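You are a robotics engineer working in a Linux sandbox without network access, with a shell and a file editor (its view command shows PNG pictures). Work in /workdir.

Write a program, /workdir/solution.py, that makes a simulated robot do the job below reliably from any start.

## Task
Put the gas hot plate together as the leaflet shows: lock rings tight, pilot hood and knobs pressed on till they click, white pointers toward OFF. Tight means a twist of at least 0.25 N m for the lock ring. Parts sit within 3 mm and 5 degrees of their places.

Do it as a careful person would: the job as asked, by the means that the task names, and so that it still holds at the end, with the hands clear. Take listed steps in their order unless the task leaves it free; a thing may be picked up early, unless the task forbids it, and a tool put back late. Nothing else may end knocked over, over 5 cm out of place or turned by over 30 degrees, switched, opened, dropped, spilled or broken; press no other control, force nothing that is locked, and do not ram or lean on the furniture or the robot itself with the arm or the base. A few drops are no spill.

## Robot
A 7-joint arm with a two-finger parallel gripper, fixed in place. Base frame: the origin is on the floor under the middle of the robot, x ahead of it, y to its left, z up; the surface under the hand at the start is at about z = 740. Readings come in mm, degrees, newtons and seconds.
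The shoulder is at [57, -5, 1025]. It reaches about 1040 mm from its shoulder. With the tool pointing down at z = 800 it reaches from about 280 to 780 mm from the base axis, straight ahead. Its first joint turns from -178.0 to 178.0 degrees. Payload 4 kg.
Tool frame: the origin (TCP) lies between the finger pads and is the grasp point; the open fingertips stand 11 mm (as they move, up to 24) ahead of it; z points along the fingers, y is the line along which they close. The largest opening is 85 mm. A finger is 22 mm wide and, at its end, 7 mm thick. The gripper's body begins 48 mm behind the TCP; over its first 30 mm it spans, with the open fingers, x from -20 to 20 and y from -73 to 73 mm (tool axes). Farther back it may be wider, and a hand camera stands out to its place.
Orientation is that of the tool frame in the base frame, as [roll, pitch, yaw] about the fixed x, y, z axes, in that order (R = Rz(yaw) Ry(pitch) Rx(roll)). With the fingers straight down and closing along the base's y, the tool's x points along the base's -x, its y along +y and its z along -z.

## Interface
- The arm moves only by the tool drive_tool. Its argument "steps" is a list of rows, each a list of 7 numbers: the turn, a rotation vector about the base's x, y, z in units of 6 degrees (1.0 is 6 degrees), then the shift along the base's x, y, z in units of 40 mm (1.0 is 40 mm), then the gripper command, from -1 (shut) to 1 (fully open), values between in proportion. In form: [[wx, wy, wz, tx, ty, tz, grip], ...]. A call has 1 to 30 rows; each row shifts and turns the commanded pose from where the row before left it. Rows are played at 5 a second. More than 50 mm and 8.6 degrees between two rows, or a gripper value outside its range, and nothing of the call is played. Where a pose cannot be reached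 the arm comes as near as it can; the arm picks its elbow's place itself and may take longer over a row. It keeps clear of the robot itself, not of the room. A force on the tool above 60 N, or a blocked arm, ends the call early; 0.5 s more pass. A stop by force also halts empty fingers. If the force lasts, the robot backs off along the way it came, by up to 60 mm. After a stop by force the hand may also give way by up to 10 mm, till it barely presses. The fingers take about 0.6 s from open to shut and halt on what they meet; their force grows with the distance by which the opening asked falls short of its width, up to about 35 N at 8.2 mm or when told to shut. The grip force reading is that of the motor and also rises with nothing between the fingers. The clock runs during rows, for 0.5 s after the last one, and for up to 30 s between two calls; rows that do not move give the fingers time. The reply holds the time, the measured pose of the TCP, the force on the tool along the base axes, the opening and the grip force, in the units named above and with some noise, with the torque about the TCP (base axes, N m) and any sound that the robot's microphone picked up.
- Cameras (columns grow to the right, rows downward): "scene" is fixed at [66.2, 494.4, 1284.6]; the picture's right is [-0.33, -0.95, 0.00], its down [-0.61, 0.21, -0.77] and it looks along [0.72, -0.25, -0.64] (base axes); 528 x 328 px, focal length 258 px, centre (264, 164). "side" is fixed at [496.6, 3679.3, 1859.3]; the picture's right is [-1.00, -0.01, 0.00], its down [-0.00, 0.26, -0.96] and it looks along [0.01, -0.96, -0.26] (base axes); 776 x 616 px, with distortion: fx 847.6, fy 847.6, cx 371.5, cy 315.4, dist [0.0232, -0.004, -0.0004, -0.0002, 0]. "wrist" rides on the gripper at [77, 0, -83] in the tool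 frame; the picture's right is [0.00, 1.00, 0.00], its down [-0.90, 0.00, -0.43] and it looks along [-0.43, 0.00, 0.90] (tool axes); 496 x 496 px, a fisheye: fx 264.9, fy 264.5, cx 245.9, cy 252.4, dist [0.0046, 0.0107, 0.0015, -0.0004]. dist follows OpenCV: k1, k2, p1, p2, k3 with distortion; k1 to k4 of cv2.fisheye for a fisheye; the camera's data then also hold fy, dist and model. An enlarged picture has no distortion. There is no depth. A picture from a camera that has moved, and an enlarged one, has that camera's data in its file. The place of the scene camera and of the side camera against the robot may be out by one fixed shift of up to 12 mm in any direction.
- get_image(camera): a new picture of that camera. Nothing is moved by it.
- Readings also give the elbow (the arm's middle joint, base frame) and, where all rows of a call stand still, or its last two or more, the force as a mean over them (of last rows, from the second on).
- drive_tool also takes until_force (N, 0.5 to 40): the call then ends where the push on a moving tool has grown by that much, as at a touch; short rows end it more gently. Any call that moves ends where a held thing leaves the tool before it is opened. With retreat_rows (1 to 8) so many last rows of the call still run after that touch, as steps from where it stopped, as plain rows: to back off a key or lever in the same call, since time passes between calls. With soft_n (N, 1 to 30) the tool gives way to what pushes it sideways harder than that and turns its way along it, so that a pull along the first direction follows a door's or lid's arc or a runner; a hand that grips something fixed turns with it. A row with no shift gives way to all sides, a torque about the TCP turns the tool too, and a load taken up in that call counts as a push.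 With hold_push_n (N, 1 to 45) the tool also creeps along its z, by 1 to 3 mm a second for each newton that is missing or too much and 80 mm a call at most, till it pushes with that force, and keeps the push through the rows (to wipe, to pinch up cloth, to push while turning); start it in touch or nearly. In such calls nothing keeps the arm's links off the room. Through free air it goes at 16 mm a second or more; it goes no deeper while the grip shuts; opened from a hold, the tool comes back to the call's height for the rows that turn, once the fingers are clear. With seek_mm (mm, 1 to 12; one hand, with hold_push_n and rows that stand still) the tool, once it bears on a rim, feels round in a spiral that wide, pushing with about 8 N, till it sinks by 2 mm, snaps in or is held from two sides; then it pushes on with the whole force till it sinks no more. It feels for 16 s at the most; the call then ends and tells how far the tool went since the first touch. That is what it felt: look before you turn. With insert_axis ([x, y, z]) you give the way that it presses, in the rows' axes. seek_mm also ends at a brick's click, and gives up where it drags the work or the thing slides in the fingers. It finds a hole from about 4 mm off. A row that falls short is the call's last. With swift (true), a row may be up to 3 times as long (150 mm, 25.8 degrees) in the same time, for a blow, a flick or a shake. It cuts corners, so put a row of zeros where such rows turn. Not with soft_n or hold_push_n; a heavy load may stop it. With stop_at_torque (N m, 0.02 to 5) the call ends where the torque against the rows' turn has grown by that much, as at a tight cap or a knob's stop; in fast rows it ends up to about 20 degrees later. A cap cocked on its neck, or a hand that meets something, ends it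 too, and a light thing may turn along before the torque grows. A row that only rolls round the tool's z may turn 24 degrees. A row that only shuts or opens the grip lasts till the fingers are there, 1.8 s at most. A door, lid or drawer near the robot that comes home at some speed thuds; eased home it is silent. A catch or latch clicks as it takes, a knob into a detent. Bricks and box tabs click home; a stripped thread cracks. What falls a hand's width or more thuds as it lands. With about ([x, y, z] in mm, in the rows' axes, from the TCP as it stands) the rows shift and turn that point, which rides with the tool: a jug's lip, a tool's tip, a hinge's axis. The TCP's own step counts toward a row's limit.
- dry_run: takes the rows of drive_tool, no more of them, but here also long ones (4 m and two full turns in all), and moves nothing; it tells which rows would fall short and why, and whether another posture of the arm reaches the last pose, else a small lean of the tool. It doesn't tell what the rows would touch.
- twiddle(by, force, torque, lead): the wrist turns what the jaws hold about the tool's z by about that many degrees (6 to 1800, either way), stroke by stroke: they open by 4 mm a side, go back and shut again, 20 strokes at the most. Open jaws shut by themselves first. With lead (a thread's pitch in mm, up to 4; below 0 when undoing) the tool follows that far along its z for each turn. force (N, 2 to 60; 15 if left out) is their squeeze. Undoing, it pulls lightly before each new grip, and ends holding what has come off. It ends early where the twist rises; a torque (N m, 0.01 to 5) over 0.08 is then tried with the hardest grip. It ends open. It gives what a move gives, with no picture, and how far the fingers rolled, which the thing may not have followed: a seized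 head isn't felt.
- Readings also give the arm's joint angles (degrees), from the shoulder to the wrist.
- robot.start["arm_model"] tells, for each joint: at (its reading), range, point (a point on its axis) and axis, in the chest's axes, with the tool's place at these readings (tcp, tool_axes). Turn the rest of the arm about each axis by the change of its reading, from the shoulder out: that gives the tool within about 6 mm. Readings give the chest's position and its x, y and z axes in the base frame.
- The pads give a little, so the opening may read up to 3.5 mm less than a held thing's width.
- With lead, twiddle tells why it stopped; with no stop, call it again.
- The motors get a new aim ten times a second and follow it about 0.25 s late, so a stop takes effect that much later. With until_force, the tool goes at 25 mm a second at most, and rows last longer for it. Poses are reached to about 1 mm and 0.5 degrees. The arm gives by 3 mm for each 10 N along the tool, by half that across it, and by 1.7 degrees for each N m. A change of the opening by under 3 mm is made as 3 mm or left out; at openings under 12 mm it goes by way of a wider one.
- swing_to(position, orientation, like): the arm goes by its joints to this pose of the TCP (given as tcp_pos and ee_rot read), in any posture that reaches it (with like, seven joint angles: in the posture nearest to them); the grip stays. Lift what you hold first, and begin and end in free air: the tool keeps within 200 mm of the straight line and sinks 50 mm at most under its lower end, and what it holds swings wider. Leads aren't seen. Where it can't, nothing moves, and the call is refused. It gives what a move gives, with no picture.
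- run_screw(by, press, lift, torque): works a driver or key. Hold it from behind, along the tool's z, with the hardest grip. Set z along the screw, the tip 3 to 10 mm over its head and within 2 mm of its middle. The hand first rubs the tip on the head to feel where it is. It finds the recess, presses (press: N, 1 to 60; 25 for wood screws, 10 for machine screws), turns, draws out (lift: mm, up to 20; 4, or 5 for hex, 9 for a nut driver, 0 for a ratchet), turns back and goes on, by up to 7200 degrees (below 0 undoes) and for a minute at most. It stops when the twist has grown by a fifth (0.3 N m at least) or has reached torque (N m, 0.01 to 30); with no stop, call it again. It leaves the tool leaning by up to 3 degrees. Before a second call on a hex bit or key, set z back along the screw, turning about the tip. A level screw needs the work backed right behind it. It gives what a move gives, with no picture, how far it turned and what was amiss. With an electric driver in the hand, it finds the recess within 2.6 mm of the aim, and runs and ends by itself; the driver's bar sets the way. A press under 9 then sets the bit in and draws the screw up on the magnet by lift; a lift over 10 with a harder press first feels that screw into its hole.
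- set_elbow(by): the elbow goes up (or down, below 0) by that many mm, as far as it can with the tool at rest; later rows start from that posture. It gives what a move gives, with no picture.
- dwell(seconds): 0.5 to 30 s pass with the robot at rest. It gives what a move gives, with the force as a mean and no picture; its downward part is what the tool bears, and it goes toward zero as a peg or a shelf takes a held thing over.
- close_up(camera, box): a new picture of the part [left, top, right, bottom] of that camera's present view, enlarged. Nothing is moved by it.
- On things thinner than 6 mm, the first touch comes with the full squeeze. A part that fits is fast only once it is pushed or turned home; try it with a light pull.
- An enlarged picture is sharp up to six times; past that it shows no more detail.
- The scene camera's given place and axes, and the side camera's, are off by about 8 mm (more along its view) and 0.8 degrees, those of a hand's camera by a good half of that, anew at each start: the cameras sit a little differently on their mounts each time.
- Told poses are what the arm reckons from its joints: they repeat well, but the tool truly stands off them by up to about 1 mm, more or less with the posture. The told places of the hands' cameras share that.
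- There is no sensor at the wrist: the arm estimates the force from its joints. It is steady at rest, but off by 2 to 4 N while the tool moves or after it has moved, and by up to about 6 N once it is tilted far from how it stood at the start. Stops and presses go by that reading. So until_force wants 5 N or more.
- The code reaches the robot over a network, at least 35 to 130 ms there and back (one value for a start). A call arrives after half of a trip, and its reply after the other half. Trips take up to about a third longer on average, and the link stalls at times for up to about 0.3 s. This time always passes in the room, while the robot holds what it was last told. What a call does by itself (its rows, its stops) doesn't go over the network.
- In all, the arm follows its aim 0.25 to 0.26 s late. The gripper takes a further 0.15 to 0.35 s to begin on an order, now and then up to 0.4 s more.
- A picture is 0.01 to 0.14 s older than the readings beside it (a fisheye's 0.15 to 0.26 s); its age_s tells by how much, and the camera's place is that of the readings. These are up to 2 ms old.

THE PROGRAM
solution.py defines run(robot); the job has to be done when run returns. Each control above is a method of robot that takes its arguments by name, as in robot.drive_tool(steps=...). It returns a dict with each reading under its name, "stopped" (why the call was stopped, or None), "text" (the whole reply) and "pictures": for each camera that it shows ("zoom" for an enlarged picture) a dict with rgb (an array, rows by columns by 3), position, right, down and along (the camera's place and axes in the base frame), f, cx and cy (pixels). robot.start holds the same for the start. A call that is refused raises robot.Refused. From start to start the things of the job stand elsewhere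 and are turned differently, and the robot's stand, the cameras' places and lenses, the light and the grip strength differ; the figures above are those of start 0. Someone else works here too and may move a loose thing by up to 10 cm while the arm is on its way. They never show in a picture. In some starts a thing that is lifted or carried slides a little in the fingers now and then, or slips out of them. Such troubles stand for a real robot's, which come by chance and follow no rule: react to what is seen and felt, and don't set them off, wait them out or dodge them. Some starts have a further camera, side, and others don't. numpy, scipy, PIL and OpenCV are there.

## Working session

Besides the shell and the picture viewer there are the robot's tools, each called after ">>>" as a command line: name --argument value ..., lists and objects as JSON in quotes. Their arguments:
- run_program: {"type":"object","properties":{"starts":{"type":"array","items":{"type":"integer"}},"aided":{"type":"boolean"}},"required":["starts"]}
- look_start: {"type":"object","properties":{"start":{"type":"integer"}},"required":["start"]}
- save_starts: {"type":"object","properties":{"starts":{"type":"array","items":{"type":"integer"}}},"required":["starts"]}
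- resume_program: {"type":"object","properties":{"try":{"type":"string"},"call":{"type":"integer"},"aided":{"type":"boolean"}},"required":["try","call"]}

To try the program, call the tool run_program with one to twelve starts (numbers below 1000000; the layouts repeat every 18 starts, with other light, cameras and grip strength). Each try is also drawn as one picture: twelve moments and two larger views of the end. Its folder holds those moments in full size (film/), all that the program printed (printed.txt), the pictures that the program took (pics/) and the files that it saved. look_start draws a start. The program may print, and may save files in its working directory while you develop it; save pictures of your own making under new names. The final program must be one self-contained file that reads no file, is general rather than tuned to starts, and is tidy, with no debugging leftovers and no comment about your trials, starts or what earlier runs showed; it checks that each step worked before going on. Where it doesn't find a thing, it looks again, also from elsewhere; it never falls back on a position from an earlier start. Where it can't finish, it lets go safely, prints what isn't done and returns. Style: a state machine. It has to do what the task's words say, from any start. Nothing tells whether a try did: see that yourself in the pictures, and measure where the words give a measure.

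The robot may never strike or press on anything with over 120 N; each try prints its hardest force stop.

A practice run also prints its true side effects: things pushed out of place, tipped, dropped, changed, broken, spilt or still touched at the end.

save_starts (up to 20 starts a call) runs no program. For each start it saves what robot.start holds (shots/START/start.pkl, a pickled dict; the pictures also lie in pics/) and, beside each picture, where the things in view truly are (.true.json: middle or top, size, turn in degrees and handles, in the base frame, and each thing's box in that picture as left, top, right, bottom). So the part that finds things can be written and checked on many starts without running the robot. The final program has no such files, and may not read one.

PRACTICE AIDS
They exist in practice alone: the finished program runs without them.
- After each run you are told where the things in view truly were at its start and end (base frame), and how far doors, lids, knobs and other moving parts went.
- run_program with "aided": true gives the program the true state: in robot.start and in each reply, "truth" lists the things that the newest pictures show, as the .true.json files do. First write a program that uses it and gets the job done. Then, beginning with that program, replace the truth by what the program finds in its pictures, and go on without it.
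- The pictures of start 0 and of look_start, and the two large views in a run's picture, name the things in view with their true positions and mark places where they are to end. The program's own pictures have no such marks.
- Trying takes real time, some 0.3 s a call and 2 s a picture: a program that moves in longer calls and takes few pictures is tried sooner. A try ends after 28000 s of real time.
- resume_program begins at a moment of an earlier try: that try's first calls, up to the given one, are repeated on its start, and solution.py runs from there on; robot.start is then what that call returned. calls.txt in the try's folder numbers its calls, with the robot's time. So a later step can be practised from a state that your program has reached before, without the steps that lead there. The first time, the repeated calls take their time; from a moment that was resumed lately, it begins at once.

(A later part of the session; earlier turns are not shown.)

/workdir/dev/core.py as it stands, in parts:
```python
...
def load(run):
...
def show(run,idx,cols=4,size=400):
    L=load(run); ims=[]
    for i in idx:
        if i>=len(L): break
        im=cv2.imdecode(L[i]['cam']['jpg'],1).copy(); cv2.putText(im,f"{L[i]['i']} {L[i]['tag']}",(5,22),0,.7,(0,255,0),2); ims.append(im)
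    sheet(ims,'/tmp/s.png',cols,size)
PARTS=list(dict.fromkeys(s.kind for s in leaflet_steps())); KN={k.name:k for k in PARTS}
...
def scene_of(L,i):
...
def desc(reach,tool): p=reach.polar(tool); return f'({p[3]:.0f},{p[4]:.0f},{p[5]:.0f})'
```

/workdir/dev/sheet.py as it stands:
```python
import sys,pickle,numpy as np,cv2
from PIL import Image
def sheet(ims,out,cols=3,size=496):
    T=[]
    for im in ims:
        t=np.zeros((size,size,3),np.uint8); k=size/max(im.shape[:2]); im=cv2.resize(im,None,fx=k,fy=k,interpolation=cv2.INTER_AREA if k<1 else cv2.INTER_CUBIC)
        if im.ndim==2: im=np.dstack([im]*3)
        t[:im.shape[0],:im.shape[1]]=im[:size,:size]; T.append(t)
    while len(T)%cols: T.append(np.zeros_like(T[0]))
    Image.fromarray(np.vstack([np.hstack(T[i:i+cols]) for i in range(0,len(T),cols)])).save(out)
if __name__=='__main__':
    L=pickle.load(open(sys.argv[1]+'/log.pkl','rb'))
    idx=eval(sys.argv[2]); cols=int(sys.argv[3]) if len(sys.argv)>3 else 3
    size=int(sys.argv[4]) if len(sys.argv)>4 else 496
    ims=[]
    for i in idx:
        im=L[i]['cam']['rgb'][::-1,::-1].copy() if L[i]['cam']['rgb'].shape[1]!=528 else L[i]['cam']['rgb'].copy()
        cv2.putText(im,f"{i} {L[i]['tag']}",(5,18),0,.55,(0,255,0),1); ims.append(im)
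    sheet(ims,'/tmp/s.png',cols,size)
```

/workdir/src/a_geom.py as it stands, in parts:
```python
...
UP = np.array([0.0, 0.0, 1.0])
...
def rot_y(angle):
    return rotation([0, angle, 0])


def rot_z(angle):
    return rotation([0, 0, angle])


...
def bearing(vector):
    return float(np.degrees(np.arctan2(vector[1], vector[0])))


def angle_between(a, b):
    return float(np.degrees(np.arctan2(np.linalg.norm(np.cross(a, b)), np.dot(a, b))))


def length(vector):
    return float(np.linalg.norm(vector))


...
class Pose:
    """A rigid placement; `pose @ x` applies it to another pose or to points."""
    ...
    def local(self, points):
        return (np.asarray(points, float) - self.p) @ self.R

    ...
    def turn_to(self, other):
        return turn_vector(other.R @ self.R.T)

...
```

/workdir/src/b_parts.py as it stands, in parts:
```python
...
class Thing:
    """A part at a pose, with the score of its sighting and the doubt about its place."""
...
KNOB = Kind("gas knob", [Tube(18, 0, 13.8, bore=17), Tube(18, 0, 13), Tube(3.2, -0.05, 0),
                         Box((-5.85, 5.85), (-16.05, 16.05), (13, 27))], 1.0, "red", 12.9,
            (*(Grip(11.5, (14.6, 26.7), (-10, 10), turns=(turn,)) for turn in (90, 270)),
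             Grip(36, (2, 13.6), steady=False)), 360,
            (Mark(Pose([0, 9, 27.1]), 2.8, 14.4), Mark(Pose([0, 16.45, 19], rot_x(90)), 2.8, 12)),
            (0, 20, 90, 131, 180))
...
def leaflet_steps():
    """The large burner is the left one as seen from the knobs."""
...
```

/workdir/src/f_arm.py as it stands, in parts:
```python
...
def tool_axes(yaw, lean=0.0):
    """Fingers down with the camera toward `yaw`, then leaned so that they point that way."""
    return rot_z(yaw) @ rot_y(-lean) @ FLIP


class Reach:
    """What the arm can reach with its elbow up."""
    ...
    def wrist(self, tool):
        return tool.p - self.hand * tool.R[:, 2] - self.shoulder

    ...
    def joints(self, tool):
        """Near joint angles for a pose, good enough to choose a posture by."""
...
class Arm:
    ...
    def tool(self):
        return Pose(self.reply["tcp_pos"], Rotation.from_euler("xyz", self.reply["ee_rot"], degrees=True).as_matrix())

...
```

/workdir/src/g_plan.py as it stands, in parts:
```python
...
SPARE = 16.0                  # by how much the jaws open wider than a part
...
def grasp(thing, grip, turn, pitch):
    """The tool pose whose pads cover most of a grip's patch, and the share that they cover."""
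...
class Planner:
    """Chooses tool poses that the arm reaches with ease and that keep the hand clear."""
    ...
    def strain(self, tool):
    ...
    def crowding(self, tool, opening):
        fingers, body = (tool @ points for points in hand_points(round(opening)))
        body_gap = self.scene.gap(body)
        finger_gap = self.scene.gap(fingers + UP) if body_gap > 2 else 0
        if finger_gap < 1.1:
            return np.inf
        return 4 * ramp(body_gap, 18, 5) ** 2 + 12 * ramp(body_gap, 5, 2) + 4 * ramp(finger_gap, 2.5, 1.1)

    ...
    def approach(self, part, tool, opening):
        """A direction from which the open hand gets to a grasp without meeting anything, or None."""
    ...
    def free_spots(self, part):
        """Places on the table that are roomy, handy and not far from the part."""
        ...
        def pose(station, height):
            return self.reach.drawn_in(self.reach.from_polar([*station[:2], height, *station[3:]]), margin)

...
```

```bash
cd /workdir && cat > dev/tq.py <<'E'
import re,sys
exec(open('/workdir/dev/core.py').read())
reach=Reach(pickle.load(open('/workdir/shots/0/start.pkl','rb')))
def rows(d):
    out=[];t0=0
    for l in open(d+'/trace.txt'):
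        m=re.match(r'#(\d+) (\w+) (\d*) (\{.*?\})? ?([\d.]+) (\[.*?\]) (\[.*?\]) F.* q (\[.*\])',l)
        if not m: continue
        t=float(m[5]); p=Pose(eval(m[6]),Rotation.from_euler('xyz',eval(m[7]),degrees=True).as_matrix())
        out.append((int(m[1]),m[2],int(m[3] or 0),t-t0,p,np.array(eval(m[8])),m[4])); t0=t
    return out
def exact(tool):
    j=reach.joints(tool); fore=rot_z(j[0])@rot_y(j[1]+j[3]); z=fore.T@tool.R[:,2]
    return bearing(z),angle_between(z,UP)
if __name__=='__main__':
  for d in sorted(glob.glob('/workdir/runs/01[5-9]_*')):
    try: R=rows(d)
    except FileNotFoundError: continue
    last=None
    for n,c,k,dt,p,q,o in R:
        if c!='drive_tool': continue
        j=reach.joints(p); e=exact(p)
        if (j[5]<25 or abs(q[2])>35 or (dt>k*.2+6 and not o)) and (last is None or length(last.turn_to(p))>10):
            print(d[-11:],n,k,f'{dt:.0f}s',desc(reach,p),f'span {length(reach.wrist(p)):.0f} q6s {j[5]:.0f} ex({e[0]:.0f},{e[1]:.0f})',q.round().astype(int)); last=p
E
cd dev && python3 tq.py | head -120
```

```text
015_start19 56 10 3s (0,-10,-0) span 297 q6s 24 ex(0,24) [-15  11  -3 135   1  24  -1]
015_start19 74 17 4s (-29,-53,-29) span 291 q6s -49 ex(-150,57) [ 47  49  48 138  -4 -46 -39]
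015_start19 298 6 2s (0,-10,0) span 314 q6s 24 ex(0,24) [-34  14  -8 132   5  24  -4]
015_start19 376 8 3s (0,-15,0) span 528 q6s 56 ex(0,56) [ 18  25 -38  88  20  58 -16]
015_start19 405 8 3s (0,-15,1) span 528 q6s 56 ex(0,56) [ -5  25 -39  88  20  58 -16]
015_start19 408 8 3s (-0,-15,-0) span 529 q6s 56 ex(-0,56) [ 15  26 -43  88  24  59 -19]
015_start19 412 7 2s (0,-32,0) span 594 q6s 45 ex(0,45) [ 22  35 -39  72  33  50 -21]
015_start19 434 8 3s (0,-15,0) span 526 q6s 55 ex(0,55) [-26  24 -38  89  20  57 -16]
015_start19 437 8 3s (0,-15,0) span 529 q6s 56 ex(0,56) [ -7  26 -44  88  24  59 -19]
015_start19 440 8 3s (0,-15,0) span 528 q6s 56 ex(0,56) [ 12  28 -49  88  27  60 -22]
015_start19 444 7 2s (0,-32,0) span 595 q6s 45 ex(0,45) [ 20  37 -44  72  37  51 -23]
015_start19 447 10 3s (1,-32,1) span 595 q6s 45 ex(1,45) [  0  35 -40  72  33  50 -21]
015_start19 450 10 3s (0,-32,0) span 595 q6s 45 ex(0,45) [-20  35 -36  72  30  49 -19]
015_start19 463 8 3s (0,-15,0) span 527 q6s 55 ex(0,55) [-47  24 -37  89  19  57 -16]
015_start19 466 8 3s (-0,-15,-0) span 528 q6s 56 ex(-0,56) [-28  26 -42  88  23  59 -19]
015_start19 469 8 3s (0,-15,0) span 528 q6s 56 ex(0,56) [-11  28 -49  88  27  60 -22]
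015_start19 472 8 3s (-0,-15,0) span 528 q6s 56 ex(-0,56) [  9  29 -54  88  31  61 -24]
015_start19 476 7 2s (0,-32,0) span 594 q6s 45 ex(0,45) [ 19  38 -48  72  41  52 -25]
015_start19 479 10 3s (1,-32,1) span 594 q6s 45 ex(1,45) [ -3  37 -46  72  38  51 -24]
015_start19 482 10 3s (0,-32,0) span 594 q6s 45 ex(0,45) [-22  36 -40  72  33  50 -21]
015_start19 485 10 3s (0,-32,1) span 595 q6s 45 ex(0,45) [-42  35 -36  72  30  49 -19]
015_start19 491 7 2s (0,-15,0) span 549 q6s 62 ex(0,62) [-69  22 -36  84  16  64 -13]
015_start19 495 8 3s (-0,-15,-0) span 528 q6s 56 ex(-0,56) [-50  26 -42  88  22  59 -18]
015_start19 498 8 3s (0,-15,0) span 527 q6s 55 ex(0,55) [-32  27 -48  88  27  60 -21]
015_start19 501 8 3s (-0,-15,0) span 528 q6s 56 ex(-0,56) [-12  29 -52  88  30  61 -24]
015_start19 504 8 3s (0,-15,0) span 529 q6s 56 ex(0,56) [  7  31 -58  88  33  62 -26]
015_start19 508 7 2s (0,-32,0) span 596 q6s 45 ex(0,45) [ 17  39 -52  71  44  54 -27]
015_start19 511 10 3s (1,-32,1) span 594 q6s 45 ex(1,45) [ -4  38 -49  72  41  52 -25]
015_start19 514 10 3s (1,-32,0) span 594 q6s 45 ex(1,45) [-24  37 -44  72  37  51 -23]
015_start19 517 10 3s (0,-32,1) span 594 q6s 45 ex(0,45) [-44  35 -40  72  33  50 -21]
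015_start19 520 10 3s (0,-32,1) span 594 q6s 45 ex(1,45) [-65  34 -37  72  30  49 -19]
015_start19 523 7 2s (-0,-16,0) span 548 q6s 62 ex(-0,62) [-73  23 -42  84  20  64 -16]
015_start19 527 8 3s (0,-15,0) span 527 q6s 55 ex(0,55) [-53  26 -46  89  25  59 -20]
015_start19 530 8 3s (-0,-15,0) span 528 q6s 55 ex(-0,55) [-34  28 -52  88  29  60 -23]
015_start19 533 8 3s (0,-15,0) span 529 q6s 56 ex(0,56) [-14  30 -56  88  32  62 -26]
015_start19 536 8 3s (-0,-15,0) span 529 q6s 56 ex(-0,56) [  7  32 -60  88  35  63 -28]
015_start19 540 7 2s (0,-32,0) span 596 q6s 45 ex(0,45) [ 16  40 -54  71  46  55 -28]
015_start19 543 10 3s (0,-32,0) span 593 q6s 44 ex(0,44) [ -5  39 -51  72  44  53 -28]
015_start19 546 10 3s (0,-32,0) span 594 q6s 45 ex(0,45) [-26  38 -48  72  41  52 -26]
015_start19 549 10 3s (1,-32,1) span 594 q6s 45 ex(1,45) [-46  36 -44  72  36  51 -22]
015_start19 552 10 3s (0,-32,0) span 594 q6s 45 ex(0,45) [-66  35 -40  72  33  50 -21]
015_start19 555 7 2s (-0,-15,0) span 550 q6s 62 ex(-0,62) [-74  24 -46  83  22  65 -17]
015_start19 559 8 3s (-0,-15,-0) span 528 q6s 56 ex(-0,56) [-54  28 -49  88  27  60 -22]
015_start19 562 8 3s (0,-15,0) span 527 q6s 55 ex(0,55) [-35  29 -54  88  31  61 -25]
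015_start19 565 8 3s (-0,-15,0) span 528 q6s 55 ex(-0,55) [-15  31 -59  88  35  63 -28]
015_start19 568 8 3s (0,-15,1) span 527 q6s 55 ex(0,55) [  6  32 -62  88  37  63 -29]
015_start19 572 7 2s (0,-32,1) span 595 q6s 45 ex(0,45) [ 15  41 -57  71  49  56 -30]
015_start19 575 10 3s (1,-32,1) span 595 q6s 45 ex(1,45) [ -6  40 -54  72  46  54 -28]
015_start19 578 10 3s (1,-32,0) span 594 q6s 45 ex(1,45) [-26  38 -50  72  43  53 -27]
015_start19 581 10 3s (0,-32,1) span 592 q6s 44 ex(1,44) [-47  37 -47  72  39  51 -25]
015_start19 584 10 3s (0,-32,1) span 593 q6s 45 ex(0,45) [-67  36 -43  72  36  50 -23]
015_start19 587 7 3s (0,-15,0) span 549 q6s 62 ex(0,62) [-76  25 -50  83  24  66 -19]
015_start19 591 8 3s (0,-15,0) span 527 q6s 55 ex(0,55) [-56  29 -52  88  29  60 -23]
015_start19 594 8 3s (-0,-15,0) span 528 q6s 56 ex(-0,56) [-36  31 -57  88  33  62 -26]
015_start19 597 8 3s (-0,-15,-0) span 527 q6s 55 ex(-0,55) [-16  32 -60  88  36  63 -29]
015_start19 600 8 3s (-0,-15,0) span 528 q6s 56 ex(-0,56) [  5  34 -64  88  39  65 -31]
015_start19 604 7 2s (0,-32,0) span 596 q6s 45 ex(0,45) [ 15  41 -58  71  50  56 -30]
015_start19 607 10 3s (1,-32,1) span 595 q6s 45 ex(1,45) [ -7  40 -56  72  48  55 -29]
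015_start19 610 10 3s (0,-32,1) span 595 q6s 45 ex(0,45) [-27  39 -53  72  45  54 -27]
015_start19 613 10 3s (0,-32,1) span 593 q6s 45 ex(1,45) [-48  38 -49  72  41  52 -26]
015_start19 616 10 3s (0,-32,0) span 593 q6s 45 ex(1,45) [-68  37 -45  72  38  51 -24]
015_start19 619 7 2s (0,-15,0) span 549 q6s 62 ex(0,62) [-78  26 -51  83  25  66 -20]
015_start19 623 8 3s (-0,-15,-0) span 528 q6s 56 ex(-0,56) [-57  30 -56  88  32  62 -26]
015_start19 626 8 3s (-0,-15,-0) span 528 q6s 55 ex(-0,55) [-37  31 -59  88  35  63 -28]
015_start19 629 8 3s (0,-15,0) span 529 q6s 56 ex(0,56) [-17  33 -63  88  37  64 -29]
015_start19 632 8 3s (-0,-15,0) span 528 q6s 55 ex(-0,55) [  4  35 -66  88  40  65 -32]
015_start19 636 7 2s (1,-32,1) span 596 q6s 45 ex(1,45) [ 14  42 -60  71  52  57 -31]
015_start19 639 10 3s (0,-32,0) span 593 q6s 44 ex(0,44) [ -7  41 -58  72  50  55 -30]
015_start19 642 10 3s (0,-32,0) span 593 q6s 44 ex(1,44) [-28  40 -54  72  46  54 -29]
015_start19 645 10 3s (0,-32,0) span 595 q6s 45 ex(0,45) [-48  39 -50  72  43  53 -27]
015_start19 648 10 3s (0,-32,1) span 594 q6s 45 ex(1,45) [-69  37 -46  72  39  51 -24]
015_start19 651 7 2s (0,-15,0) span 548 q6s 62 ex(0,62) [-79  27 -55  83  28  66 -21]
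015_start19 655 8 3s (-0,-15,-0) span 527 q6s 55 ex(-0,55) [-58  30 -57  88  33  62 -27]
015_start19 658 8 3s (-0,-15,-0) span 529 q6s 56 ex(-0,56) [-38  32 -61  88  36  64 -29]
015_start19 661 8 3s (-0,-15,-0) span 528 q6s 55 ex(-0,55) [-17  34 -64  88  39  65 -31]
015_start19 664 8 3s (0,-15,0) span 527 q6s 55 ex(0,55) [  4  35 -68  88  41  66 -32]
015_start19 668 7 2s (0,-32,1) span 594 q6s 45 ex(0,45) [ 14  43 -62  72  53  57 -32]
015_start19 671 10 3s (1,-32,1) span 593 q6s 45 ex(1,45) [ -8  41 -59  72  50  56 -30]
015_start19 674 10 3s (0,-32,0) span 593 q6s 45 ex(0,45) [-28  40 -55  72  47  54 -29]
015_start19 677 10 3s (1,-32,0) span 593 q6s 45 ex(1,45) [-49  39 -52  72  44  53 -27]
015_start19 680 10 3s (0,-32,0) span 592 q6s 44 ex(0,44) [-70  38 -49  72  42  52 -26]
015_start19 683 7 2s (0,-15,0) span 548 q6s 62 ex(0,62) [-80  28 -56  83  29  67 -22]
015_start19 687 8 3s (0,-15,0) span 526 q6s 55 ex(0,55) [-59  31 -59  88  34  62 -27]
015_start19 690 8 3s (-0,-15,0) span 527 q6s 55 ex(-0,55) [-38  32 -62  88  37  64 -29]
015_start19 693 8 3s (0,-15,0) span 527 q6s 55 ex(0,55) [-18  34 -65  88  39  64 -31]
015_start19 696 8 3s (0,-15,1) span 528 q6s 56 ex(1,56) [  3  36 -68  88  41  66 -32]
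015_start19 700 7 2s (0,-32,1) span 595 q6s 45 ex(1,45) [ 14  43 -62  71  54  58 -32]
015_start19 703 10 3s (1,-32,1) span 594 q6s 45 ex(1,45) [ -8  42 -60  72  51  56 -30]
015_start19 706 10 3s (0,-32,0) span 594 q6s 45 ex(0,45) [-28  41 -56  72  48  55 -30]
015_start19 709 10 3s (0,-32,0) span 593 q6s 45 ex(1,45) [-50  40 -54  72  46  54 -28]
015_start19 712 10 3s (0,-32,0) span 592 q6s 44 ex(0,44) [-71  38 -51  72  44  53 -27]
015_start19 715 7 2s (-0,-15,-0) span 548 q6s 62 ex(-0,62) [-80  28 -58  83  30  67 -23]
015_start19 719 8 3s (0,-15,0) span 527 q6s 55 ex(0,55) [-59  31 -60  88  35  62 -28]
015_start19 722 8 3s (-0,-15,-0) span 528 q6s 55 ex(-0,55) [-39  33 -64  88  38  64 -31]
015_start19 725 8 3s (-0,-15,0) span 527 q6s 55 ex(-0,55) [-18  35 -67  88  41  66 -32]
015_start19 728 8 3s (0,-15,0) span 529 q6s 56 ex(0,56) [  3  36 -69  88  43  67 -33]
015_start19 732 7 2s (0,-32,1) span 595 q6s 45 ex(0,45) [ 14  43 -63  71  54  58 -32]
015_start19 735 10 3s (1,-32,1) span 594 q6s 45 ex(1,45) [ -8  42 -60  72  52  56 -31]
015_start19 738 10 3s (1,-32,1) span 595 q6s 45 ex(1,45) [-29  41 -58  72  49  56 -30]
015_start19 741 10 3s (0,-32,0) span 594 q6s 45 ex(0,45) [-50  40 -54  72  46  54 -29]
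015_start19 744 10 3s (1,-32,1) span 593 q6s 45 ex(1,45) [-71  39 -52  72  43  53 -27]
015_start19 747 7 2s (0,-15,0) span 549 q6s 62 ex(0,62) [-81  29 -59  83  31  68 -24]
015_start19 751 8 3s (0,-15,-0) span 527 q6s 55 ex(0,55) [-60  32 -61  88  36  63 -29]
015_start19 754 8 3s (-0,-15,-0) span 527 q6s 55 ex(-0,55) [-39  34 -65  88  39  65 -31]
015_start19 757 8 3s (0,-15,0) span 529 q6s 56 ex(0,56) [-18  35 -67  88  40  66 -32]
015_start19 760 8 3s (-0,-15,0) span 529 q6s 56 ex(-0,56) [  3  37 -70  88  43  67 -34]
015_start19 764 7 2s (0,-32,0) span 595 q6s 45 ex(0,45) [ 13  44 -64  71  55  59 -33]
015_start19 767 10 3s (0,-32,0) span 593 q6s 45 ex(0,45) [ -8  42 -60  72  52  57 -31]
015_start19 770 10 3s (0,-32,1) span 595 q6s 45 ex(1,45) [-29  41 -58  71  50  56 -30]
015_start19 773 10 3s (0,-32,0) span 594 q6s 45 ex(0,45) [-50  40 -56  72  48  55 -29]
015_start19 776 10 3s (0,-32,1) span 593 q6s 45 ex(1,45) [-71  39 -52  72  44  53 -28]
015_start19 779 7 2s (0,-15,0) span 548 q6s 62 ex(0,62) [-82  29 -60  83  31  68 -24]
015_start19 783 8 3s (0,-15,0) span 527 q6s 55 ex(0,55) [-60  32 -62  88  36  63 -29]
015_start19 786 8 3s (0,-15,0) span 528 q6s 56 ex(0,56) [-39  34 -64  88  39  65 -30]
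015_start19 789 8 3s (-0,-15,0) span 528 q6s 55 ex(-0,55) [-18  36 -68  88  42  66 -33]
015_start19 792 8 3s (-0,-15,0) span 529 q6s 56 ex(-0,56) [  3  37 -70  88  44  68 -34]
015_start19 796 7 2s (0,-32,1) span 595 q6s 45 ex(1,45) [ 13  44 -64  71  56  59 -33]
015_start19 799 10 3s (0,-32,0) span 594 q6s 45 ex(1,45) [ -8  43 -62  72  53  57 -32]
015_start19 802 10 3s (0,-32,0) span 594 q6s 45 ex(0,45) [-29  42 -59  72  51  56 -31]
015_start19 805 10 3s (0,-32,0) span 593 q6s 45 ex(0,45) [-50  40 -56  72  48  55 -30]Traceback (most recent call last):
  File "/workdir/dev/tq.py", line 24, in <module>
    print(d[-11:],n,k,f'{dt:.0f}s',desc(reach,p),f'span {length(reach.wrist(p)):.0f} q6s {j[5]:.0f} ex({e[0]:.0f},{e[1]:.0f})',q.round().astype(int)); last=p
    ~~~~~^^^^^^^^^^^^^^^^^^^^^^^^^^^^^^^^^^^^^^^^^^^^^^^^^^^^^^^^^^^^^^^^^^^^^^^^^^^^^^^^^^^^^^^^^^^^^^^^^^^^^^^^^^^^^^^^^^^^^^^^^^^^^^^^^^^^^^^^^^^^
BrokenPipeError: [Errno 32] Broken pipe
```

```bash
cd /workdir/dev && sed -i "s/01\[5-9\]_\*/01[6-9]_*/; s/if (j\[5\]<25 or abs(q\[2\])>35 or (dt>k\*.2+6 and not o))/if (j[5]<12 or abs(q[2])>45 and abs(reach.polar(p)[3])>10)/" tq.py && python3 tq.py | head -70
```

```text
016_start18 96 25 6s (0,-54,1) span 398 q6s -30 ex(179,30) [-12  43 -22 116 -17 -32  27]
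016_start18 157 9 3s (-0,-35,-41) span 436 q6s 8 ex(-2,8) [  9  28   7 109 -22   8 -20]
016_start22 178 23 6s (-3,-55,-2) span 406 q6s -32 ex(-175,32) [-16  45 -23 114 -21 -35  30]
016_start22 331 9 3s (-1,-40,-41) span 496 q6s 7 ex(-7,7) [ -8  36   5  97 -16   7 -26]
017_start18 96 25 6s (-1,-55,0) span 396 q6s -33 ex(-179,33) [-12  44 -23 116 -18 -36  28]
017_start18 302 9 3s (0,-35,-39) span 305 q6s -5 ex(175,5) [-38  17 -14 133 -38  -6  -1]
017_start22 73 23 6s (-4,-60,-4) span 392 q6s -41 ex(-174,42) [-14  47 -21 117 -16 -45  24]
017_start24 86 25 8s (-24,-26,137) span 305 q6s -7 ex(-109,24) [ 23  28  12 134 114  19  26]
017_start24 98 26 6s (-11,-54,-12) span 437 q6s -27 ex(-160,29) [ -28   56  -47  108  138   48 -122]
017_start24 236 13 3s (1,-35,1) span 534 q6s 11 ex(6,11) [-15  47  -7  88  18  12 -15]
017_start27 96 21 5s (-2,-60,-3) span 409 q6s -39 ex(-177,39) [  6  45  -5 114  -6 -39   7]
017_start27 372 8 2s (-54,-37,-56) span 723 q6s 34 ex(-73,52) [ 55  89  46  23  22  45 -86]
017_start27 394 9 3s (0,-40,40) span 481 q6s 5 ex(1,5) [25 36 -6 99 32  6  9]
017_start27 429 9 3s (0,-40,40) span 479 q6s 5 ex(2,5) [-21  35  -2 100   8   5  32]
018_start19 87 8 3s (40,2,53) span 321 q6s 18 ex(69,43) [-93  44 -49 130 -27  18  74]
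018_start19 90 7 13s (6,-18,17) span 335 q6s 10 ex(32,11) [-28  24  -9 128 -14  10  31]
018_start19 120 8 3s (40,2,53) span 314 q6s 18 ex(69,43) [-94  43 -47 131 -33  18  80]
018_start19 232 8 3s (40,-1,48) span 407 q6s 34 ex(57,51) [-108   43  -53  113  -14   31   53]
018_start19 383 9 3s (1,-35,42) span 311 q6s -3 ex(161,3) [ 10  15   3 133  36  -3   6]
018_start19 386 7 6s (9,-29,15) span 407 q6s 11 ex(38,14) [-17  27 -27 114  20  12  -5]
018_start19 426 9 3s (1,-35,42) span 325 q6s -15 ex(177,15) [-54  30  -2 130  -1 -15  43]
018_start19 454 9 3s (1,-35,41) span 317 q6s -15 ex(177,15) [-35  29   0 132   3 -16  39]
018_start19 519 8 3s (40,-3,45) span 374 q6s 20 ex(68,44) [-94  46 -46 120 -25  20  66]
018_start19 577 8 3s (39,-7,40) span 435 q6s 24 ex(65,44) [-22  53 -52 108   1  23  38]
018_start19 591 17 5s (-19,-58,-19) span 292 q6s -68 ex(-163,70) [ 81  64  44 137   0 -64 -46]
018_start19 602 9 3s (1,-35,42) span 318 q6s -12 ex(174,13) [ 57  27  24 132  44 -18  -5]
018_start19 616 26 7s (-41,-51,-39) span 309 q6s -47 ex(-140,62) [ 57  78  80 134  22 -44 -93]
018_start19 714 16 4s (-34,-6,-119) span 426 q6s 26 ex(-58,41) [  96   44   47  112    8   25 -122]
018_start19 768 16 4s (-35,3,-135) span 292 q6s 20 ex(-64,40) [  93   40   61  138    4   17 -129]
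018_start20 65 4 1s (-16,-19,-41) span 393 q6s 7 ex(-68,17) [ 34  38  25 118   7   7 -47]
018_start20 96 22 6s (-10,-38,21) span 441 q6s -4 ex(-113,10) [ 31  41  33 109  67 -10 -52]
018_start20 111 9 3s (0,-35,41) span 407 q6s 5 ex(3,5) [-12  27 -19 114  58  10 -14]
018_start20 174 9 3s (-0,-35,40) span 298 q6s -7 ex(-176,7) [ 59  18  33 136  57 -12 -18]
018_start20 208 9 3s (-0,-35,40) span 296 q6s -7 ex(-179,7) [-18  16  21 136  45  -9  -6]
018_start20 236 9 3s (-0,-35,40) span 371 q6s -0 ex(-169,0) [-22  24   0 121  56   0 -16]
018_start20 482 9 3s (0,-35,41) span 423 q6s 6 ex(3,6) [-28  37 -48 110  82  26 -32]
018_start20 485 6 6s (24,-20,49) span 565 q6s 38 ex(36,42) [-37  62 -70  79  51  48  13]
018_start20 525 10 3s (1,-40,42) span 408 q6s -14 ex(175,14) [-43  39   4 114  14 -14  27]
018_start20 554 9 3s (1,-35,42) span 374 q6s -9 ex(173,9) [-29  33   4 121  19 -10  22]
018_start20 981 9 3s (1,-35,41) span 445 q6s 9 ex(5,9) [-42  39 -48 106  78  28 -25]
018_start20 988 9 3s (1,-35,42) span 412 q6s 6 ex(12,6) [-32  36 -50 112  83  26 -32]
018_start20 1044 8 2s (40,-3,45) span 377 q6s 24 ex(65,45) [-58  61 -75 119  44  29  -2]
018_start20 1058 20 5s (11,-59,11) span 419 q6s -35 ex(164,37) [ -4  44  13 113  23 -40 -20]
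018_start20 1117 8 2s (40,-3,45) span 374 q6s 19 ex(69,43) [-67  56 -60 120  18  18  25]
018_start20 1166 9 3s (1,-35,42) span 371 q6s -8 ex(173,8) [-17  32  12 122  40 -11   0]
018_start27 100 4 2s (33,-21,-122) span 464 q6s 9 ex(80,33) [-32  47  -7 103 -77  28 -51]
018_start27 123 9 3s (1,-35,42) span 351 q6s -12 ex(174,12) [-16  32   4 125  16 -12  25]
018_start27 137 20 5s (-2,-60,-3) span 408 q6s -39 ex(-177,39) [ 14  45   5 114   0 -39  -4]
018_start27 191 9 3s (0,-35,40) span 472 q6s 10 ex(1,10) [ 26  34  -6 101  17  10  24]
018_start27 271 9 3s (0,-35,40) span 377 q6s 8 ex(2,8) [-12  17  -6 120  12   8  28]
018_start27 330 9 4s (0,-35,41) span 463 q6s 9 ex(1,9) [ 14  32  -7 103  18  10  24]
018_start27 338 9 4s (0,-35,41) span 476 q6s 2 ex(9,2) [-35  42  -1 101   8   2  33]
018_start27 934 9 3s (1,-35,42) span 412 q6s 5 ex(11,5) [-25  37 -52 112  84  28 -33]
018_start27 949 19 5s (-19,-5,105) span 696 q6s 77 ex(-20,77) [ 11  68 -54  36  69  90  88]
018_start27 1042 9 3s (1,-35,41) span 403 q6s 5 ex(11,5) [-25  28 -31 115  72  14 -26]
018_start27 1046 6 7s (35,-32,53) span 461 q6s 7 ex(86,33) [-52  55 -62 102  58  12   3]
018_start27 1099 9 3s (1,-35,42) span 452 q6s 8 ex(9,8) [-19  40 -46 104  78  26 -25]
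018_start27 1250 17 5s (1,-50,1) span 300 q6s -46 ex(179,46) [  -8   60  -56  133  150   59 -124]
018_start27 1403 8 3s (40,-4,44) span 369 q6s 17 ex(72,42) [-46  62 -67 120  45  21   0]
018_start27 1537 8 3s (40,-2,48) span 343 q6s 16 ex(72,42) [-81  56 -62 125  28  16  17]
019_start19 73 20 5s (-21,-47,-24) span 313 q6s -33 ex(-150,39) [ 32  37  32 133  -7 -33 -21]
019_start19 88 9 4s (1,-35,42) span 328 q6s -0 ex(110,1) [-10  16  -4 129  20   0  22]
019_start19 102 23 6s (31,-51,31) span 308 q6s -46 ex(147,56) [-50  55 -49 132   5 -43  44]
019_start19 247 8 4s (40,3,54) span 367 q6s 34 ex(56,51) [-48  52 -72 121  18  31  25]
019_start19 303 8 4s (40,-1,48) span 409 q6s 35 ex(56,51) [-107   42  -51  113  -16   32   55]
019_start19 456 9 3s (-0,-35,-41) span 280 q6s -20 ex(-179,20) [-42  28 -15 138 -19 -22 -20]
019_start19 459 11 21s (39,-52,36) span 269 q6s -68 ex(146,78) [-59  56 -10 140  32 -73  17]
019_start19 471 22 6s (33,38,-41) span 696 q6s 106 ex(32,107) [-63  82 -57  37  15 104 -60]
019_start19 482 8 3s (40,-6,42) span 412 q6s 22 ex(67,44) [-107   71  -77  112   58   34  -12]
019_start19 524 9 3s (1,-35,41) span 324 q6s -15 ex(177,15) [-51  30   0 130   4 -15  37]
```

```bash
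cd /workdir && grep -v "hardest press" runs/019_start19/out.txt | sed -n '/DROPPED drip bowl/,/LOCATE lock ring/p' | sed -n '22,100p' | cut -c1-170
```

```text
   pic 72 TUMBLED s0.82 d [-2.1 -0.5  0.1] turn [-0.  0. -0.] tilt 0.0 err [-0.6 -1.1  1. ] true yaw 89.0 tilt 0 foot 740.0
   plan FIT0  0.4 w2.7 (0,0,-4) (-0,0,1)
PICK drip bowl #249 t=387.9
   pic 73 bowl s0.52 d [-1.3  0.2  0.1] turn [ 0.  0. -0.] tilt 0.0 err [-2.  -0.9  1.1] true yaw 89.0 tilt 0 foot 740.0
   pic 74 bowl s0.54 d [0.2 0.1 0. ] turn [ 0.  0. -0.] tilt 0.0 err [-1.8 -0.8  1.2] true yaw 89.0 tilt 0 foot 740.0
   pic 75 hold s0.65 d [-0.3 -0.8 -0.4] turn [-0.1 -1.5  0. ] tilt 1.8 err [-2.8 -0.8 -0.1] true yaw 90.0 tilt 0 foot 784.0
SEAT drip bowl #261 t=405.9
   DROPPED drip bowl at [540.4  10.7 915.5] row 13 of 24
   TROUBLE the part has slipped from the fingers | #264 dwell   414.3 [540.4, 10.7, 915.5] [-179.4, 0.6, 1.2] F [-0.8, 1.2, 1.4] T [-0.24, 0.05, -0.23] w 0.0 24.8
RECOVER drip bowl #264 t=414.3
SEEK drip bowl #264 t=414.3
   suspects [(array([541.,  49., 819.]), 4.06)] [([541.0, 64.0, 834.0], 15), ([621.0, 88.0, 818.0], 0)]
LOCATE drip bowl #271 t=426.9
   pic 80 TUMBLED s0.88 d [-0.9 -1.6  4.5] turn [17.  -0.9  2.5] tilt 14.5 err [-1.3 -0.3 -0.1] true yaw 62.0 tilt 15 foot 807.0
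   plan FIT0  0.7 w2.7 (7,-6,32) (2,5,-24)
PICK drip bowl #278 t=439.6
   pic 81 bowl s0.52 d [ 0.6 -0.6 -0. ] turn [0. 0. 0.] tilt 14.5 err [-0.7 -0.8 -0.1] true yaw 62.0 tilt 15 foot 807.0
   pic 82 bowl s0.49 d [-0.  -0.2  0. ] turn [0. 0. 0.] tilt 14.5 err [-0.7 -1.  -0.1] true yaw 62.0 tilt 15 foot 807.0
   pic 83 hold s0.17 d [-1.5 -1.4 -2.5] turn [-12.7  14.5   0.9] tilt 5.9 err [ 4.7  3.8 -0. ] true yaw 52.0 tilt 13 foot 854.0
   TROUBLE the drip bowl does not sit well in the fingers | #289 dwell   457.8 [493.4, 100.1, 900.4] [-177.0, -9.0, 40.3] F [-1.9, -0.2, 0.4] T [-0.28, -0.31, -0.22] w 2.
RECOVER drip bowl #290 t=457.8
SET_ASIDE drip bowl #291 t=460.6
   feel False left [-0.54  0.58  1.07] F [1.3, 1.3, 2.6] above seat -3.0
LOCATE drip bowl #297 t=473.5
   pic 86 TUMBLED s0.89 d [-1.  -0.7  0.4] turn [-0.  0.  0.] tilt 0.0 err [-0.8  1.2  1.3] true yaw -38.0 tilt 0 foot 740.0
   plan FIT0  0.4 w2.7 (-0,-0,-3) (-0,0,1)
PICK drip bowl #305 t=482.7
   pic 87 bowl s0.50 d [-0.6  0.6  0. ] turn [ 0. -0. -0.] tilt 0.0 err [-1.4  1.9  1.3] true yaw -38.0 tilt 0 foot 740.0
   pic 88 bowl s0.54 d [ 0.1 -0.  -0. ] turn [-0.  0.  0.] tilt 0.0 err [-1.3  1.8  1.3] true yaw -38.0 tilt 0 foot 740.0
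   pic 89 hold s0.67 d [-2.5  1.5 -0.4] turn [-1.9 -0.8  0.1] tilt 1.9 err [-1.5  2.9  0.4] true yaw -35.0 tilt 0 foot 784.0
SEAT drip bowl #317 t=500.8
   pic 90 hold s0.73 d [ 0.1 -0.2  0.4] turn [-0.8  0.3  0. ] tilt 0.7 err [-2.2  1.8  1. ] true yaw -5.0 tilt 2 foot 855.0
   pic 90 post s0.19 d [-0.2 -0.1  0. ] turn [ 0.  0. -0.] tilt 0.0 
   feel True left [-0.45 -1.15 10.3 ] F [-2.0, 0.4, 3.6] above seat 7.9
CHECK drip bowl #326 t=517.2
   pic 92 bowl s0.10 d [-0.1 -0.3  0.7] turn [-0.7 -0.2  0. ] tilt 0.8 err [  0.2   4.5 -17.4] true yaw -2.0 tilt 18 foot 809.0
SEEK drip bowl #330 t=520.8
   suspects [(array([ 603., -126.,  819.]), 2.73)] [([620.0, -100.0, 837.0], 18), ([621.0, 88.0, 818.0], 0)]
LOCATE drip bowl #337 t=534.1
   pic 97 TUMBLED s0.81 d [ -4.1   0.2 -10.5] turn [  1.5 -22.7 -16.2] tilt 17.9 err [-1.   0.9  0.8] true yaw -2.0 tilt 18 foot 809.0
   plan FIT0  1.1 w2.7 (13,4,-47) (0,-5,1)
PICK drip bowl #344 t=546.8
   pic 98 bowl s0.53 d [0.  0.8 0.1] turn [ 0. -0. -0.] tilt 17.9 err [-1.   1.7  0.8] true yaw -2.0 tilt 18 foot 809.0
   pic 99 bowl s0.55 d [-0.1  0.2  0. ] turn [ 0. -0. -0.] tilt 17.9 err [-1.1  1.8  0.9] true yaw -2.0 tilt 18 foot 809.0
   pic 100 hold s0.42 d [ 1.5 -2.  -3. ] turn [-2.7 -0.9 -0.4] tilt 15.3 err [-1.5  8.  -0.2] true yaw -10.0 tilt 18 foot 850.0
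   TROUBLE the drip bowl does not sit well in the fingers | #355 dwell   567.5 [565.2, -131.1, 893.5] [-173.7, 11.9, -68.0] F [0.1, 1.0, 0.2] T [-0.31, -0.12, -0.14] w 3.
RECOVER drip bowl #356 t=567.5
SET_ASIDE drip bowl #357 t=570.2
   feel False left [-0.99  0.42 -0.05] F [-0.3, 0.8, 1.8] above seat -3.7
LOCATE drip bowl #362 t=581.5
   pic 103 TUMBLED s0.90 d [-1.8 -0.1  0.5] turn [0. 0. 0.] tilt 0.0 err [-1.1  0.9  1.4] true yaw 34.0 tilt 0 foot 740.0
   plan FIT0  0.4 w2.7 (-0,0,-3) (0,0,1)
PICK drip bowl #370 t=591.2
   pic 104 bowl s0.54 d [-0.4  0.5  0. ] turn [ 0. -0. -0.] tilt 0.0 err [-1.5  1.4  1.4] true yaw 34.0 tilt 0 foot 740.0
   pic 105 bowl s0.46 d [0.  0.1 0.1] turn [ 0. -0. -0.] tilt 0.0 err [-1.5  1.4  1.5] true yaw 34.0 tilt 0 foot 740.0
   pic 106 hold s0.75 d [-0.6 -0.1  1. ] turn [-0.4  0.2  0. ] tilt 0.1 err [-0.7  2.3  0.3] true yaw 35.0 tilt 0 foot 785.0
SEAT drip bowl #381 t=608.6
   pic 107 hold s0.78 d [ 0.1 -0.5  0.5] turn [-1.9 -0.8 -0. ] tilt 1.9 err [-1.4  1.2  1.1] true yaw 65.0 tilt 0 foot 856.0
   pic 107 post s0.97 d [-2.2  0.6  0. ] turn [ 0.  0. -0.] tilt 0.0 
   feel True left [-0.68  0.48  5.41] F [-2.6, -0.2, 1.5] above seat 2.4
CHECK drip bowl #391 t=626.4
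   pic 109 bowl s0.91 d [2.  0.4 0.3] turn [-0.2 -0.1 -0. ] tilt 0.2 err [0.  0.7 1.2] true yaw 65.0 tilt 0 foot 810.0
   DROPPED flipring at
LOCATE lock ring #395 t=630.0
```

```bash
cd /workdir && sed -n '/DROPPED small burner head/,/CHECK small burner head/p' runs/019_start31/out.txt | cut -c1-170 | head -34; tac runs/019_start31/out.txt | sed '/DROPPED gas knob/q' | tac | cut -c1-170 | head -10; grep -n "TOW" runs/019_start27/out.txt
```

```text
   DROPPED small burner head at [485.7 255.2 899.6] row 7 of 18
   TROUBLE the part has slipped from the fingers | #504 dwell   1027.5 [485.7, 255.2, 899.6] [-179.7, 0.1, 33.5] F [0.3, -0.3, 0.1] T [0.06, 0.28, 0.02] w 0.0 20.6
RECOVER small burner head #504 t=1027.5
SEEK small burner head #504 t=1027.5
   suspects [(array([478., 241., 752.]), 1.89)] [([480.0, 240.0, 752.0], 180)]
LOCATE small burner head #511 t=1038.8
   pic 133 TUMBLED s0.77 d [-0.3 -0.5 -1. ] turn [  3.2  -1.4 154.1] tilt 177.5 err [ 0.6 -0.9 -0.6] true yaw 42.0 tilt 180 foot 740.0
   plan SET_ASIDE75  27.0 w42 (28,-35,-144) (45,-40,49)
PICK small burner head #518 t=1050.4
   pic 134 head s0.48 d [-0.1  0.8  0. ] turn [-0.  0.  0.] tilt 177.5 err [ 0.5 -0.1 -0.6] true yaw 42.0 tilt 180 foot 740.0
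   pic 135 head s0.29 d [-0.5 -0.6  0. ] turn [ 0. -0. -0.] tilt 177.5 err [ 0.  -0.7 -0.6] true yaw 42.0 tilt 180 foot 740.0
   TROUBLE the small burner head is not where it was | #525 dwell   1093.6 [476.4, 233.1, 763.6] [176.5, 44.7, -133.6] F [1.6, 0.8, 1.1] T [-0.21, 0.44, 0.23] w 58.0 0.0
RECOVER small burner head #526 t=1093.6
LOCATE small burner head #530 t=1109.8
   pic 138 TUMBLED s0.75 d [0.3 0.4 0. ] turn [  -2.2    1.2 -154.4] tilt 178.2 err [ 0.5 -1.   0.4] true yaw 42.0 tilt 180 foot 740.0
   plan SET_ASIDE75  26.1 w42 (33,-30,-135) (45,-40,49)
PICK small burner head #538 t=1119.8
   pic 139 head s0.56 d [-0.3 -0.2 -0. ] turn [-0. -0.  0.] tilt 178.2 err [ 0.2 -1.2  0.4] true yaw 42.0 tilt 180 foot 740.0
   pic 140 head s0.31 d [-0.5  0.3 -0. ] turn [-0. -0.  0.] tilt 178.2 err [-0.3 -0.9  0.4] true yaw 42.0 tilt 180 foot 740.0
   TROUBLE the small burner head is not where it was | #545 dwell   1162.8 [476.5, 232.3, 764.6] [177.9, 44.3, -126.0] F [1.1, 0.9, 1.2] T [-0.31, 0.43, 0.23] w 58.0 0.1
RECOVER small burner head #546 t=1162.8
LOCATE small burner head #550 t=1180.3
   pic 143 TUMBLED s0.80 d [ 0.3 -0.  -0.5] turn [  2.9  -0.4 102.8] tilt 177.4 err [ 0.5 -1.  -0.1] true yaw 42.0 tilt 180 foot 740.0
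   plan SET_ASIDE75  32.5 w42 (36,-28,-131) (45,-40,49)
PICK small burner head #558 t=1190.4
   pic 144 head s0.45 d [ 0.2  0.6 -0. ] turn [-0. -0. -0.] tilt 177.4 err [ 0.7 -0.4 -0.1] true yaw 42.0 tilt 180 foot 740.0
   pic 145 head s0.31 d [-1.1 -0.9 -0.1] turn [-0. -0. -0.] tilt 177.4 err [-0.4 -1.3 -0.2] true yaw 42.0 tilt 180 foot 740.0
   TROUBLE the small burner head is not where it was | #565 dwell   1233.3 [476.9, 232.8, 763.0] [176.9, 45.7, -124.4] F [1.4, 0.6, 2.7] T [-0.27, 0.48, 0.38] w 58.0 0.0
RECOVER small burner head #566 t=1233.3
LOCATE small burner head #570 t=1249.4
   pic 148 TUMBLED s0.68 d [ 0.5  0.5 -0.3] turn [  2.2   0.1 154.3] tilt 178.4 err [ 0.5 -0.8  0.1] true yaw 42.0 tilt 180 foot 740.0
   plan SET_ASIDE75  32.5 w42 (27,-35,-145) (45,-40,49)
PICK small burner head #578 t=1259.3
   pic 149 head s0.55 d [-0.3  0.3 -0. ] turn [ 0. -0. -0.] tilt 178.4 err [ 0.2 -0.5  0.1] true yaw 42.0 tilt 180 foot 740.0
   DROPPED gas knob at [637.6  68.9 905.8] row 6 of 13
   TROUBLE the part has slipped from the fingers | #944 dwell   2033.9 [637.6, 68.9, 905.8] [-179.8, 0.1, 12.2] F [0.3, -0.9, 0.5] T [-0.04, 0.31, -0.02] w 0.0 19.5
RECOVER gas knob #944 t=2033.9
SEEK gas knob #944 t=2033.9
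   suspects [(array([608.,  68., 754.]), 2.81)] [([483.0, 324.0, 827.0], 0), ([610.0, 65.0, 758.0], 90)]
LOCATE gas knob #952 t=2045.8
   pic 252 TUMBLED s0.79 d [-0.7 -0.3 -0.3] turn [ 135.2 -111.1    0.1] tilt 89.9 err [-0.2 -0.1  0.1] true yaw 50.0 tilt 90 foot 737.0
   TROUBLE the gas knob lies where the hand cannot take it | #959 dwell   2074.3 [527.9, 69.1, 849.5] [-156.2, -26.0, -38.6] F [0.2, 0.3, 0.5] T [-0.02, 0.36, -0.04] w 84
RECOVER gas knob #960 t=2074.3
LOCATE gas knob #962 t=2103.2
324:   plan TOW0 axial 36.9 w9.6 (-40,-30,127) (-41,-28,124)
328:TOW pan grate #836 t=1543.9
```

```bash
cd /workdir && grep -h -B1 "is not where it was" runs/*/out.txt | grep " pic " | cut -c1-120; cd dev; python3 - <<'E'
exec(open('core.py').read())
ims=[]
for run,idx in (('019_start19',[90,91]),('019_start31',[135,250,251,252])):
    L=load(run)
    for i in idx:
        im=cv2.imdecode(L[i]['cam']['jpg'],1).copy(); cv2.putText(im,f"{L[i]['i']} {L[i]['tag']}",(5,22),0,.7,(0,255,0),2); ims.append(im)
sheet(ims,'/tmp/s.png',3,400)
E
```

```text
   pic 58 ring s0.00 n269 d [0. 0. 0.] turn [0. 0. 0.] tilt 0.0 err [ 66.4 -21.1   0.2] true yaw 109.0 tilt 0 foot 740.0
   pic 45 ring s0.01 n267 d [ 0.17 -0.22 -0.  ] turn [0. 0. 0.] tilt 0.0 err [ -3.5 -78.2   0.3] true yaw 68.0 tilt 0 fo
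   pic 33 bowl s0.01 n223 d [0.23 0.11 0.  ] turn [-0. -0. -0.] tilt 0.0 err [-64.6  26.1   0.2] true yaw -85.0 tilt 0 f
   pic 19 hood s0.31 n266 d [-0.8   0.43 -0.  ] turn [-0.   0.  -0.7] tilt 90.0 err [-0.2 -5.6 -0.2] true yaw -3.0 tilt 
   pic 18 hood s0.33 n289 d [-0.5  -0.06 -0.  ] turn [ 0.   0.  -0.2] tilt 90.0 err [ 0.6 -2.7  0.5] true yaw -2.0 tilt 
   pic 21 hood s0.33 n288 d [-0.52  0.25  0.  ] turn [ 0.  -0.   0.7] tilt 90.0 err [ 0.7 -2.5  0.5] true yaw -2.0 tilt 
   pic 65 head s0.04 n216 d [0.2  0.16 0.  ] turn [ 0.  0. -0.] tilt 0.0 err [-22.8 -71.6   0.4] true yaw 137.0 tilt 0 f
   pic 74 cap s0.00 n138 d [-0.01  0.03  0.  ] turn [-0.  0.  0.] tilt 0.0 err [-51.6   6.5  -0. ] true yaw -150.0 tilt 
   pic 50 bowl s0.18 d [-1.1  1.   0. ] turn [0. 0. 0.] tilt 2.8 err [ 0.1  1.  -3.1] true yaw -176.0 tilt 0 foot 740.0
   pic 54 bowl s0.21 d [-0.7  0.4  0. ] turn [-0.  0. -0.] tilt 1.8 err [ 0.7  0.4 -1.9] true yaw -176.0 tilt 0 foot 740
   pic 163 ring s0.00 d [-0.1  0.   0. ] turn [ 0. -0.  0.] tilt 0.0 err [71.  29.3  0.1] true yaw 115.0 tilt 180 foot 7
   pic 331 cap s0.01 d [-0.1 -0.  -0. ] turn [ 0. -0.  0.] tilt 0.0 err [-0.7  3.3 -1.8] true yaw -119.0 tilt 10 foot 73
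   pic 68 bowl s0.01 d [ 0.2 -0.2  0. ] turn [-0.  -0.  -0.3] tilt 66.5 err [ 4.7 55.5 48.1] true yaw -72.0 tilt 0 foot 
   pic 135 head s0.29 d [-0.5 -0.6  0. ] turn [ 0. -0. -0.] tilt 177.5 err [ 0.  -0.7 -0.6] true yaw 42.0 tilt 180 foot 
   pic 140 head s0.31 d [-0.5  0.3 -0. ] turn [-0. -0.  0.] tilt 178.2 err [-0.3 -0.9  0.4] true yaw 42.0 tilt 180 foot 
   pic 145 head s0.31 d [-1.1 -0.9 -0.1] turn [-0. -0. -0.] tilt 177.4 err [-0.4 -1.3 -0.2] true yaw 42.0 tilt 180 foot 
```

View /tmp/s.png

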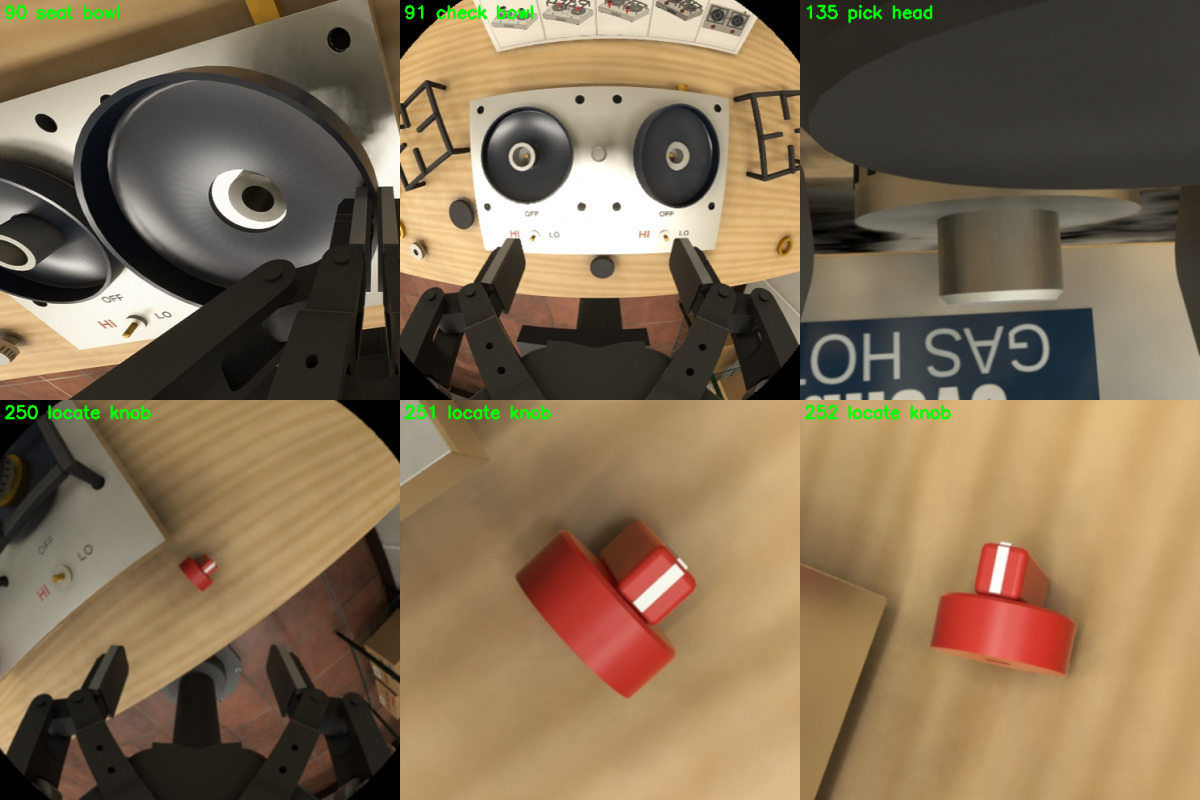

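```bash
cd /workdir/dev; cat > /tmp/t1.py <<'E'
exec(open('/workdir/dev/core.py').read())
import time
L=load('019_start31')
sc,reach=scene_of(L,253); st=L[253]['st']; a,p,R,s=st['part']; part=Thing(KN[a],Pose(p,R))
print(part.middle,part.pose.tilt,part.pose.R, sc.plate.local(part.middle),[(t.kind.name,t.middle) for t in sc.loose],len(sc.spots))
sc.loose=[]
pl=Planner(sc,reach); step=leaflet_steps()[-1]
print('spots',pl.free_spots(part))
for grip in KNOB.grips:
  for pitch in range(-180,180,15):
    out=[]
    for turn in grip.turns:
        axes=part.pose.R@grip.frame.R@tool_axes(turn,pitch)
        if axes[2,2]<-.4 and abs(axes[2,1])<.25:
            t,c=grasp(part,grip,turn,pitch); o=grip.width+SPARE
            out.append((turn,round(c,2),desc(reach,t),round(pl.strain(t),1),round(pl.crowding(t,o),1),pl.approach(part,t,o) is not None))
    if out: print(grip.width,pitch,out)
E
python3 /tmp/t1.py | cut -c1-260
```

```text
Traceback (most recent call last):
  File "/tmp/t1.py", line 1, in <module>
    exec(open('/workdir/dev/core.py').read())
    ~~~~^^^^^^^^^^^^^^^^^^^^^^^^^^^^^^^^^^^^^
  File "<string>", line 4, in <module>
ModuleNotFoundError: No module named 'sheet'
```

```bash
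cd /workdir/dev; PYTHONPATH=/workdir/dev python3 /tmp/t1.py | cut -c1-260
```

```text
Traceback (most recent call last):
  File "/tmp/t1.py", line 1, in <module>
    exec(open('/workdir/dev/core.py').read())
    ~~~~^^^^^^^^^^^^^^^^^^^^^^^^^^^^^^^^^^^^^
  File "<string>", line 2, in <module>
  File "/workdir/src/a_geom.py", line 12, in <module>
    import cv2
ModuleNotFoundError: No module named 'cv2'
```

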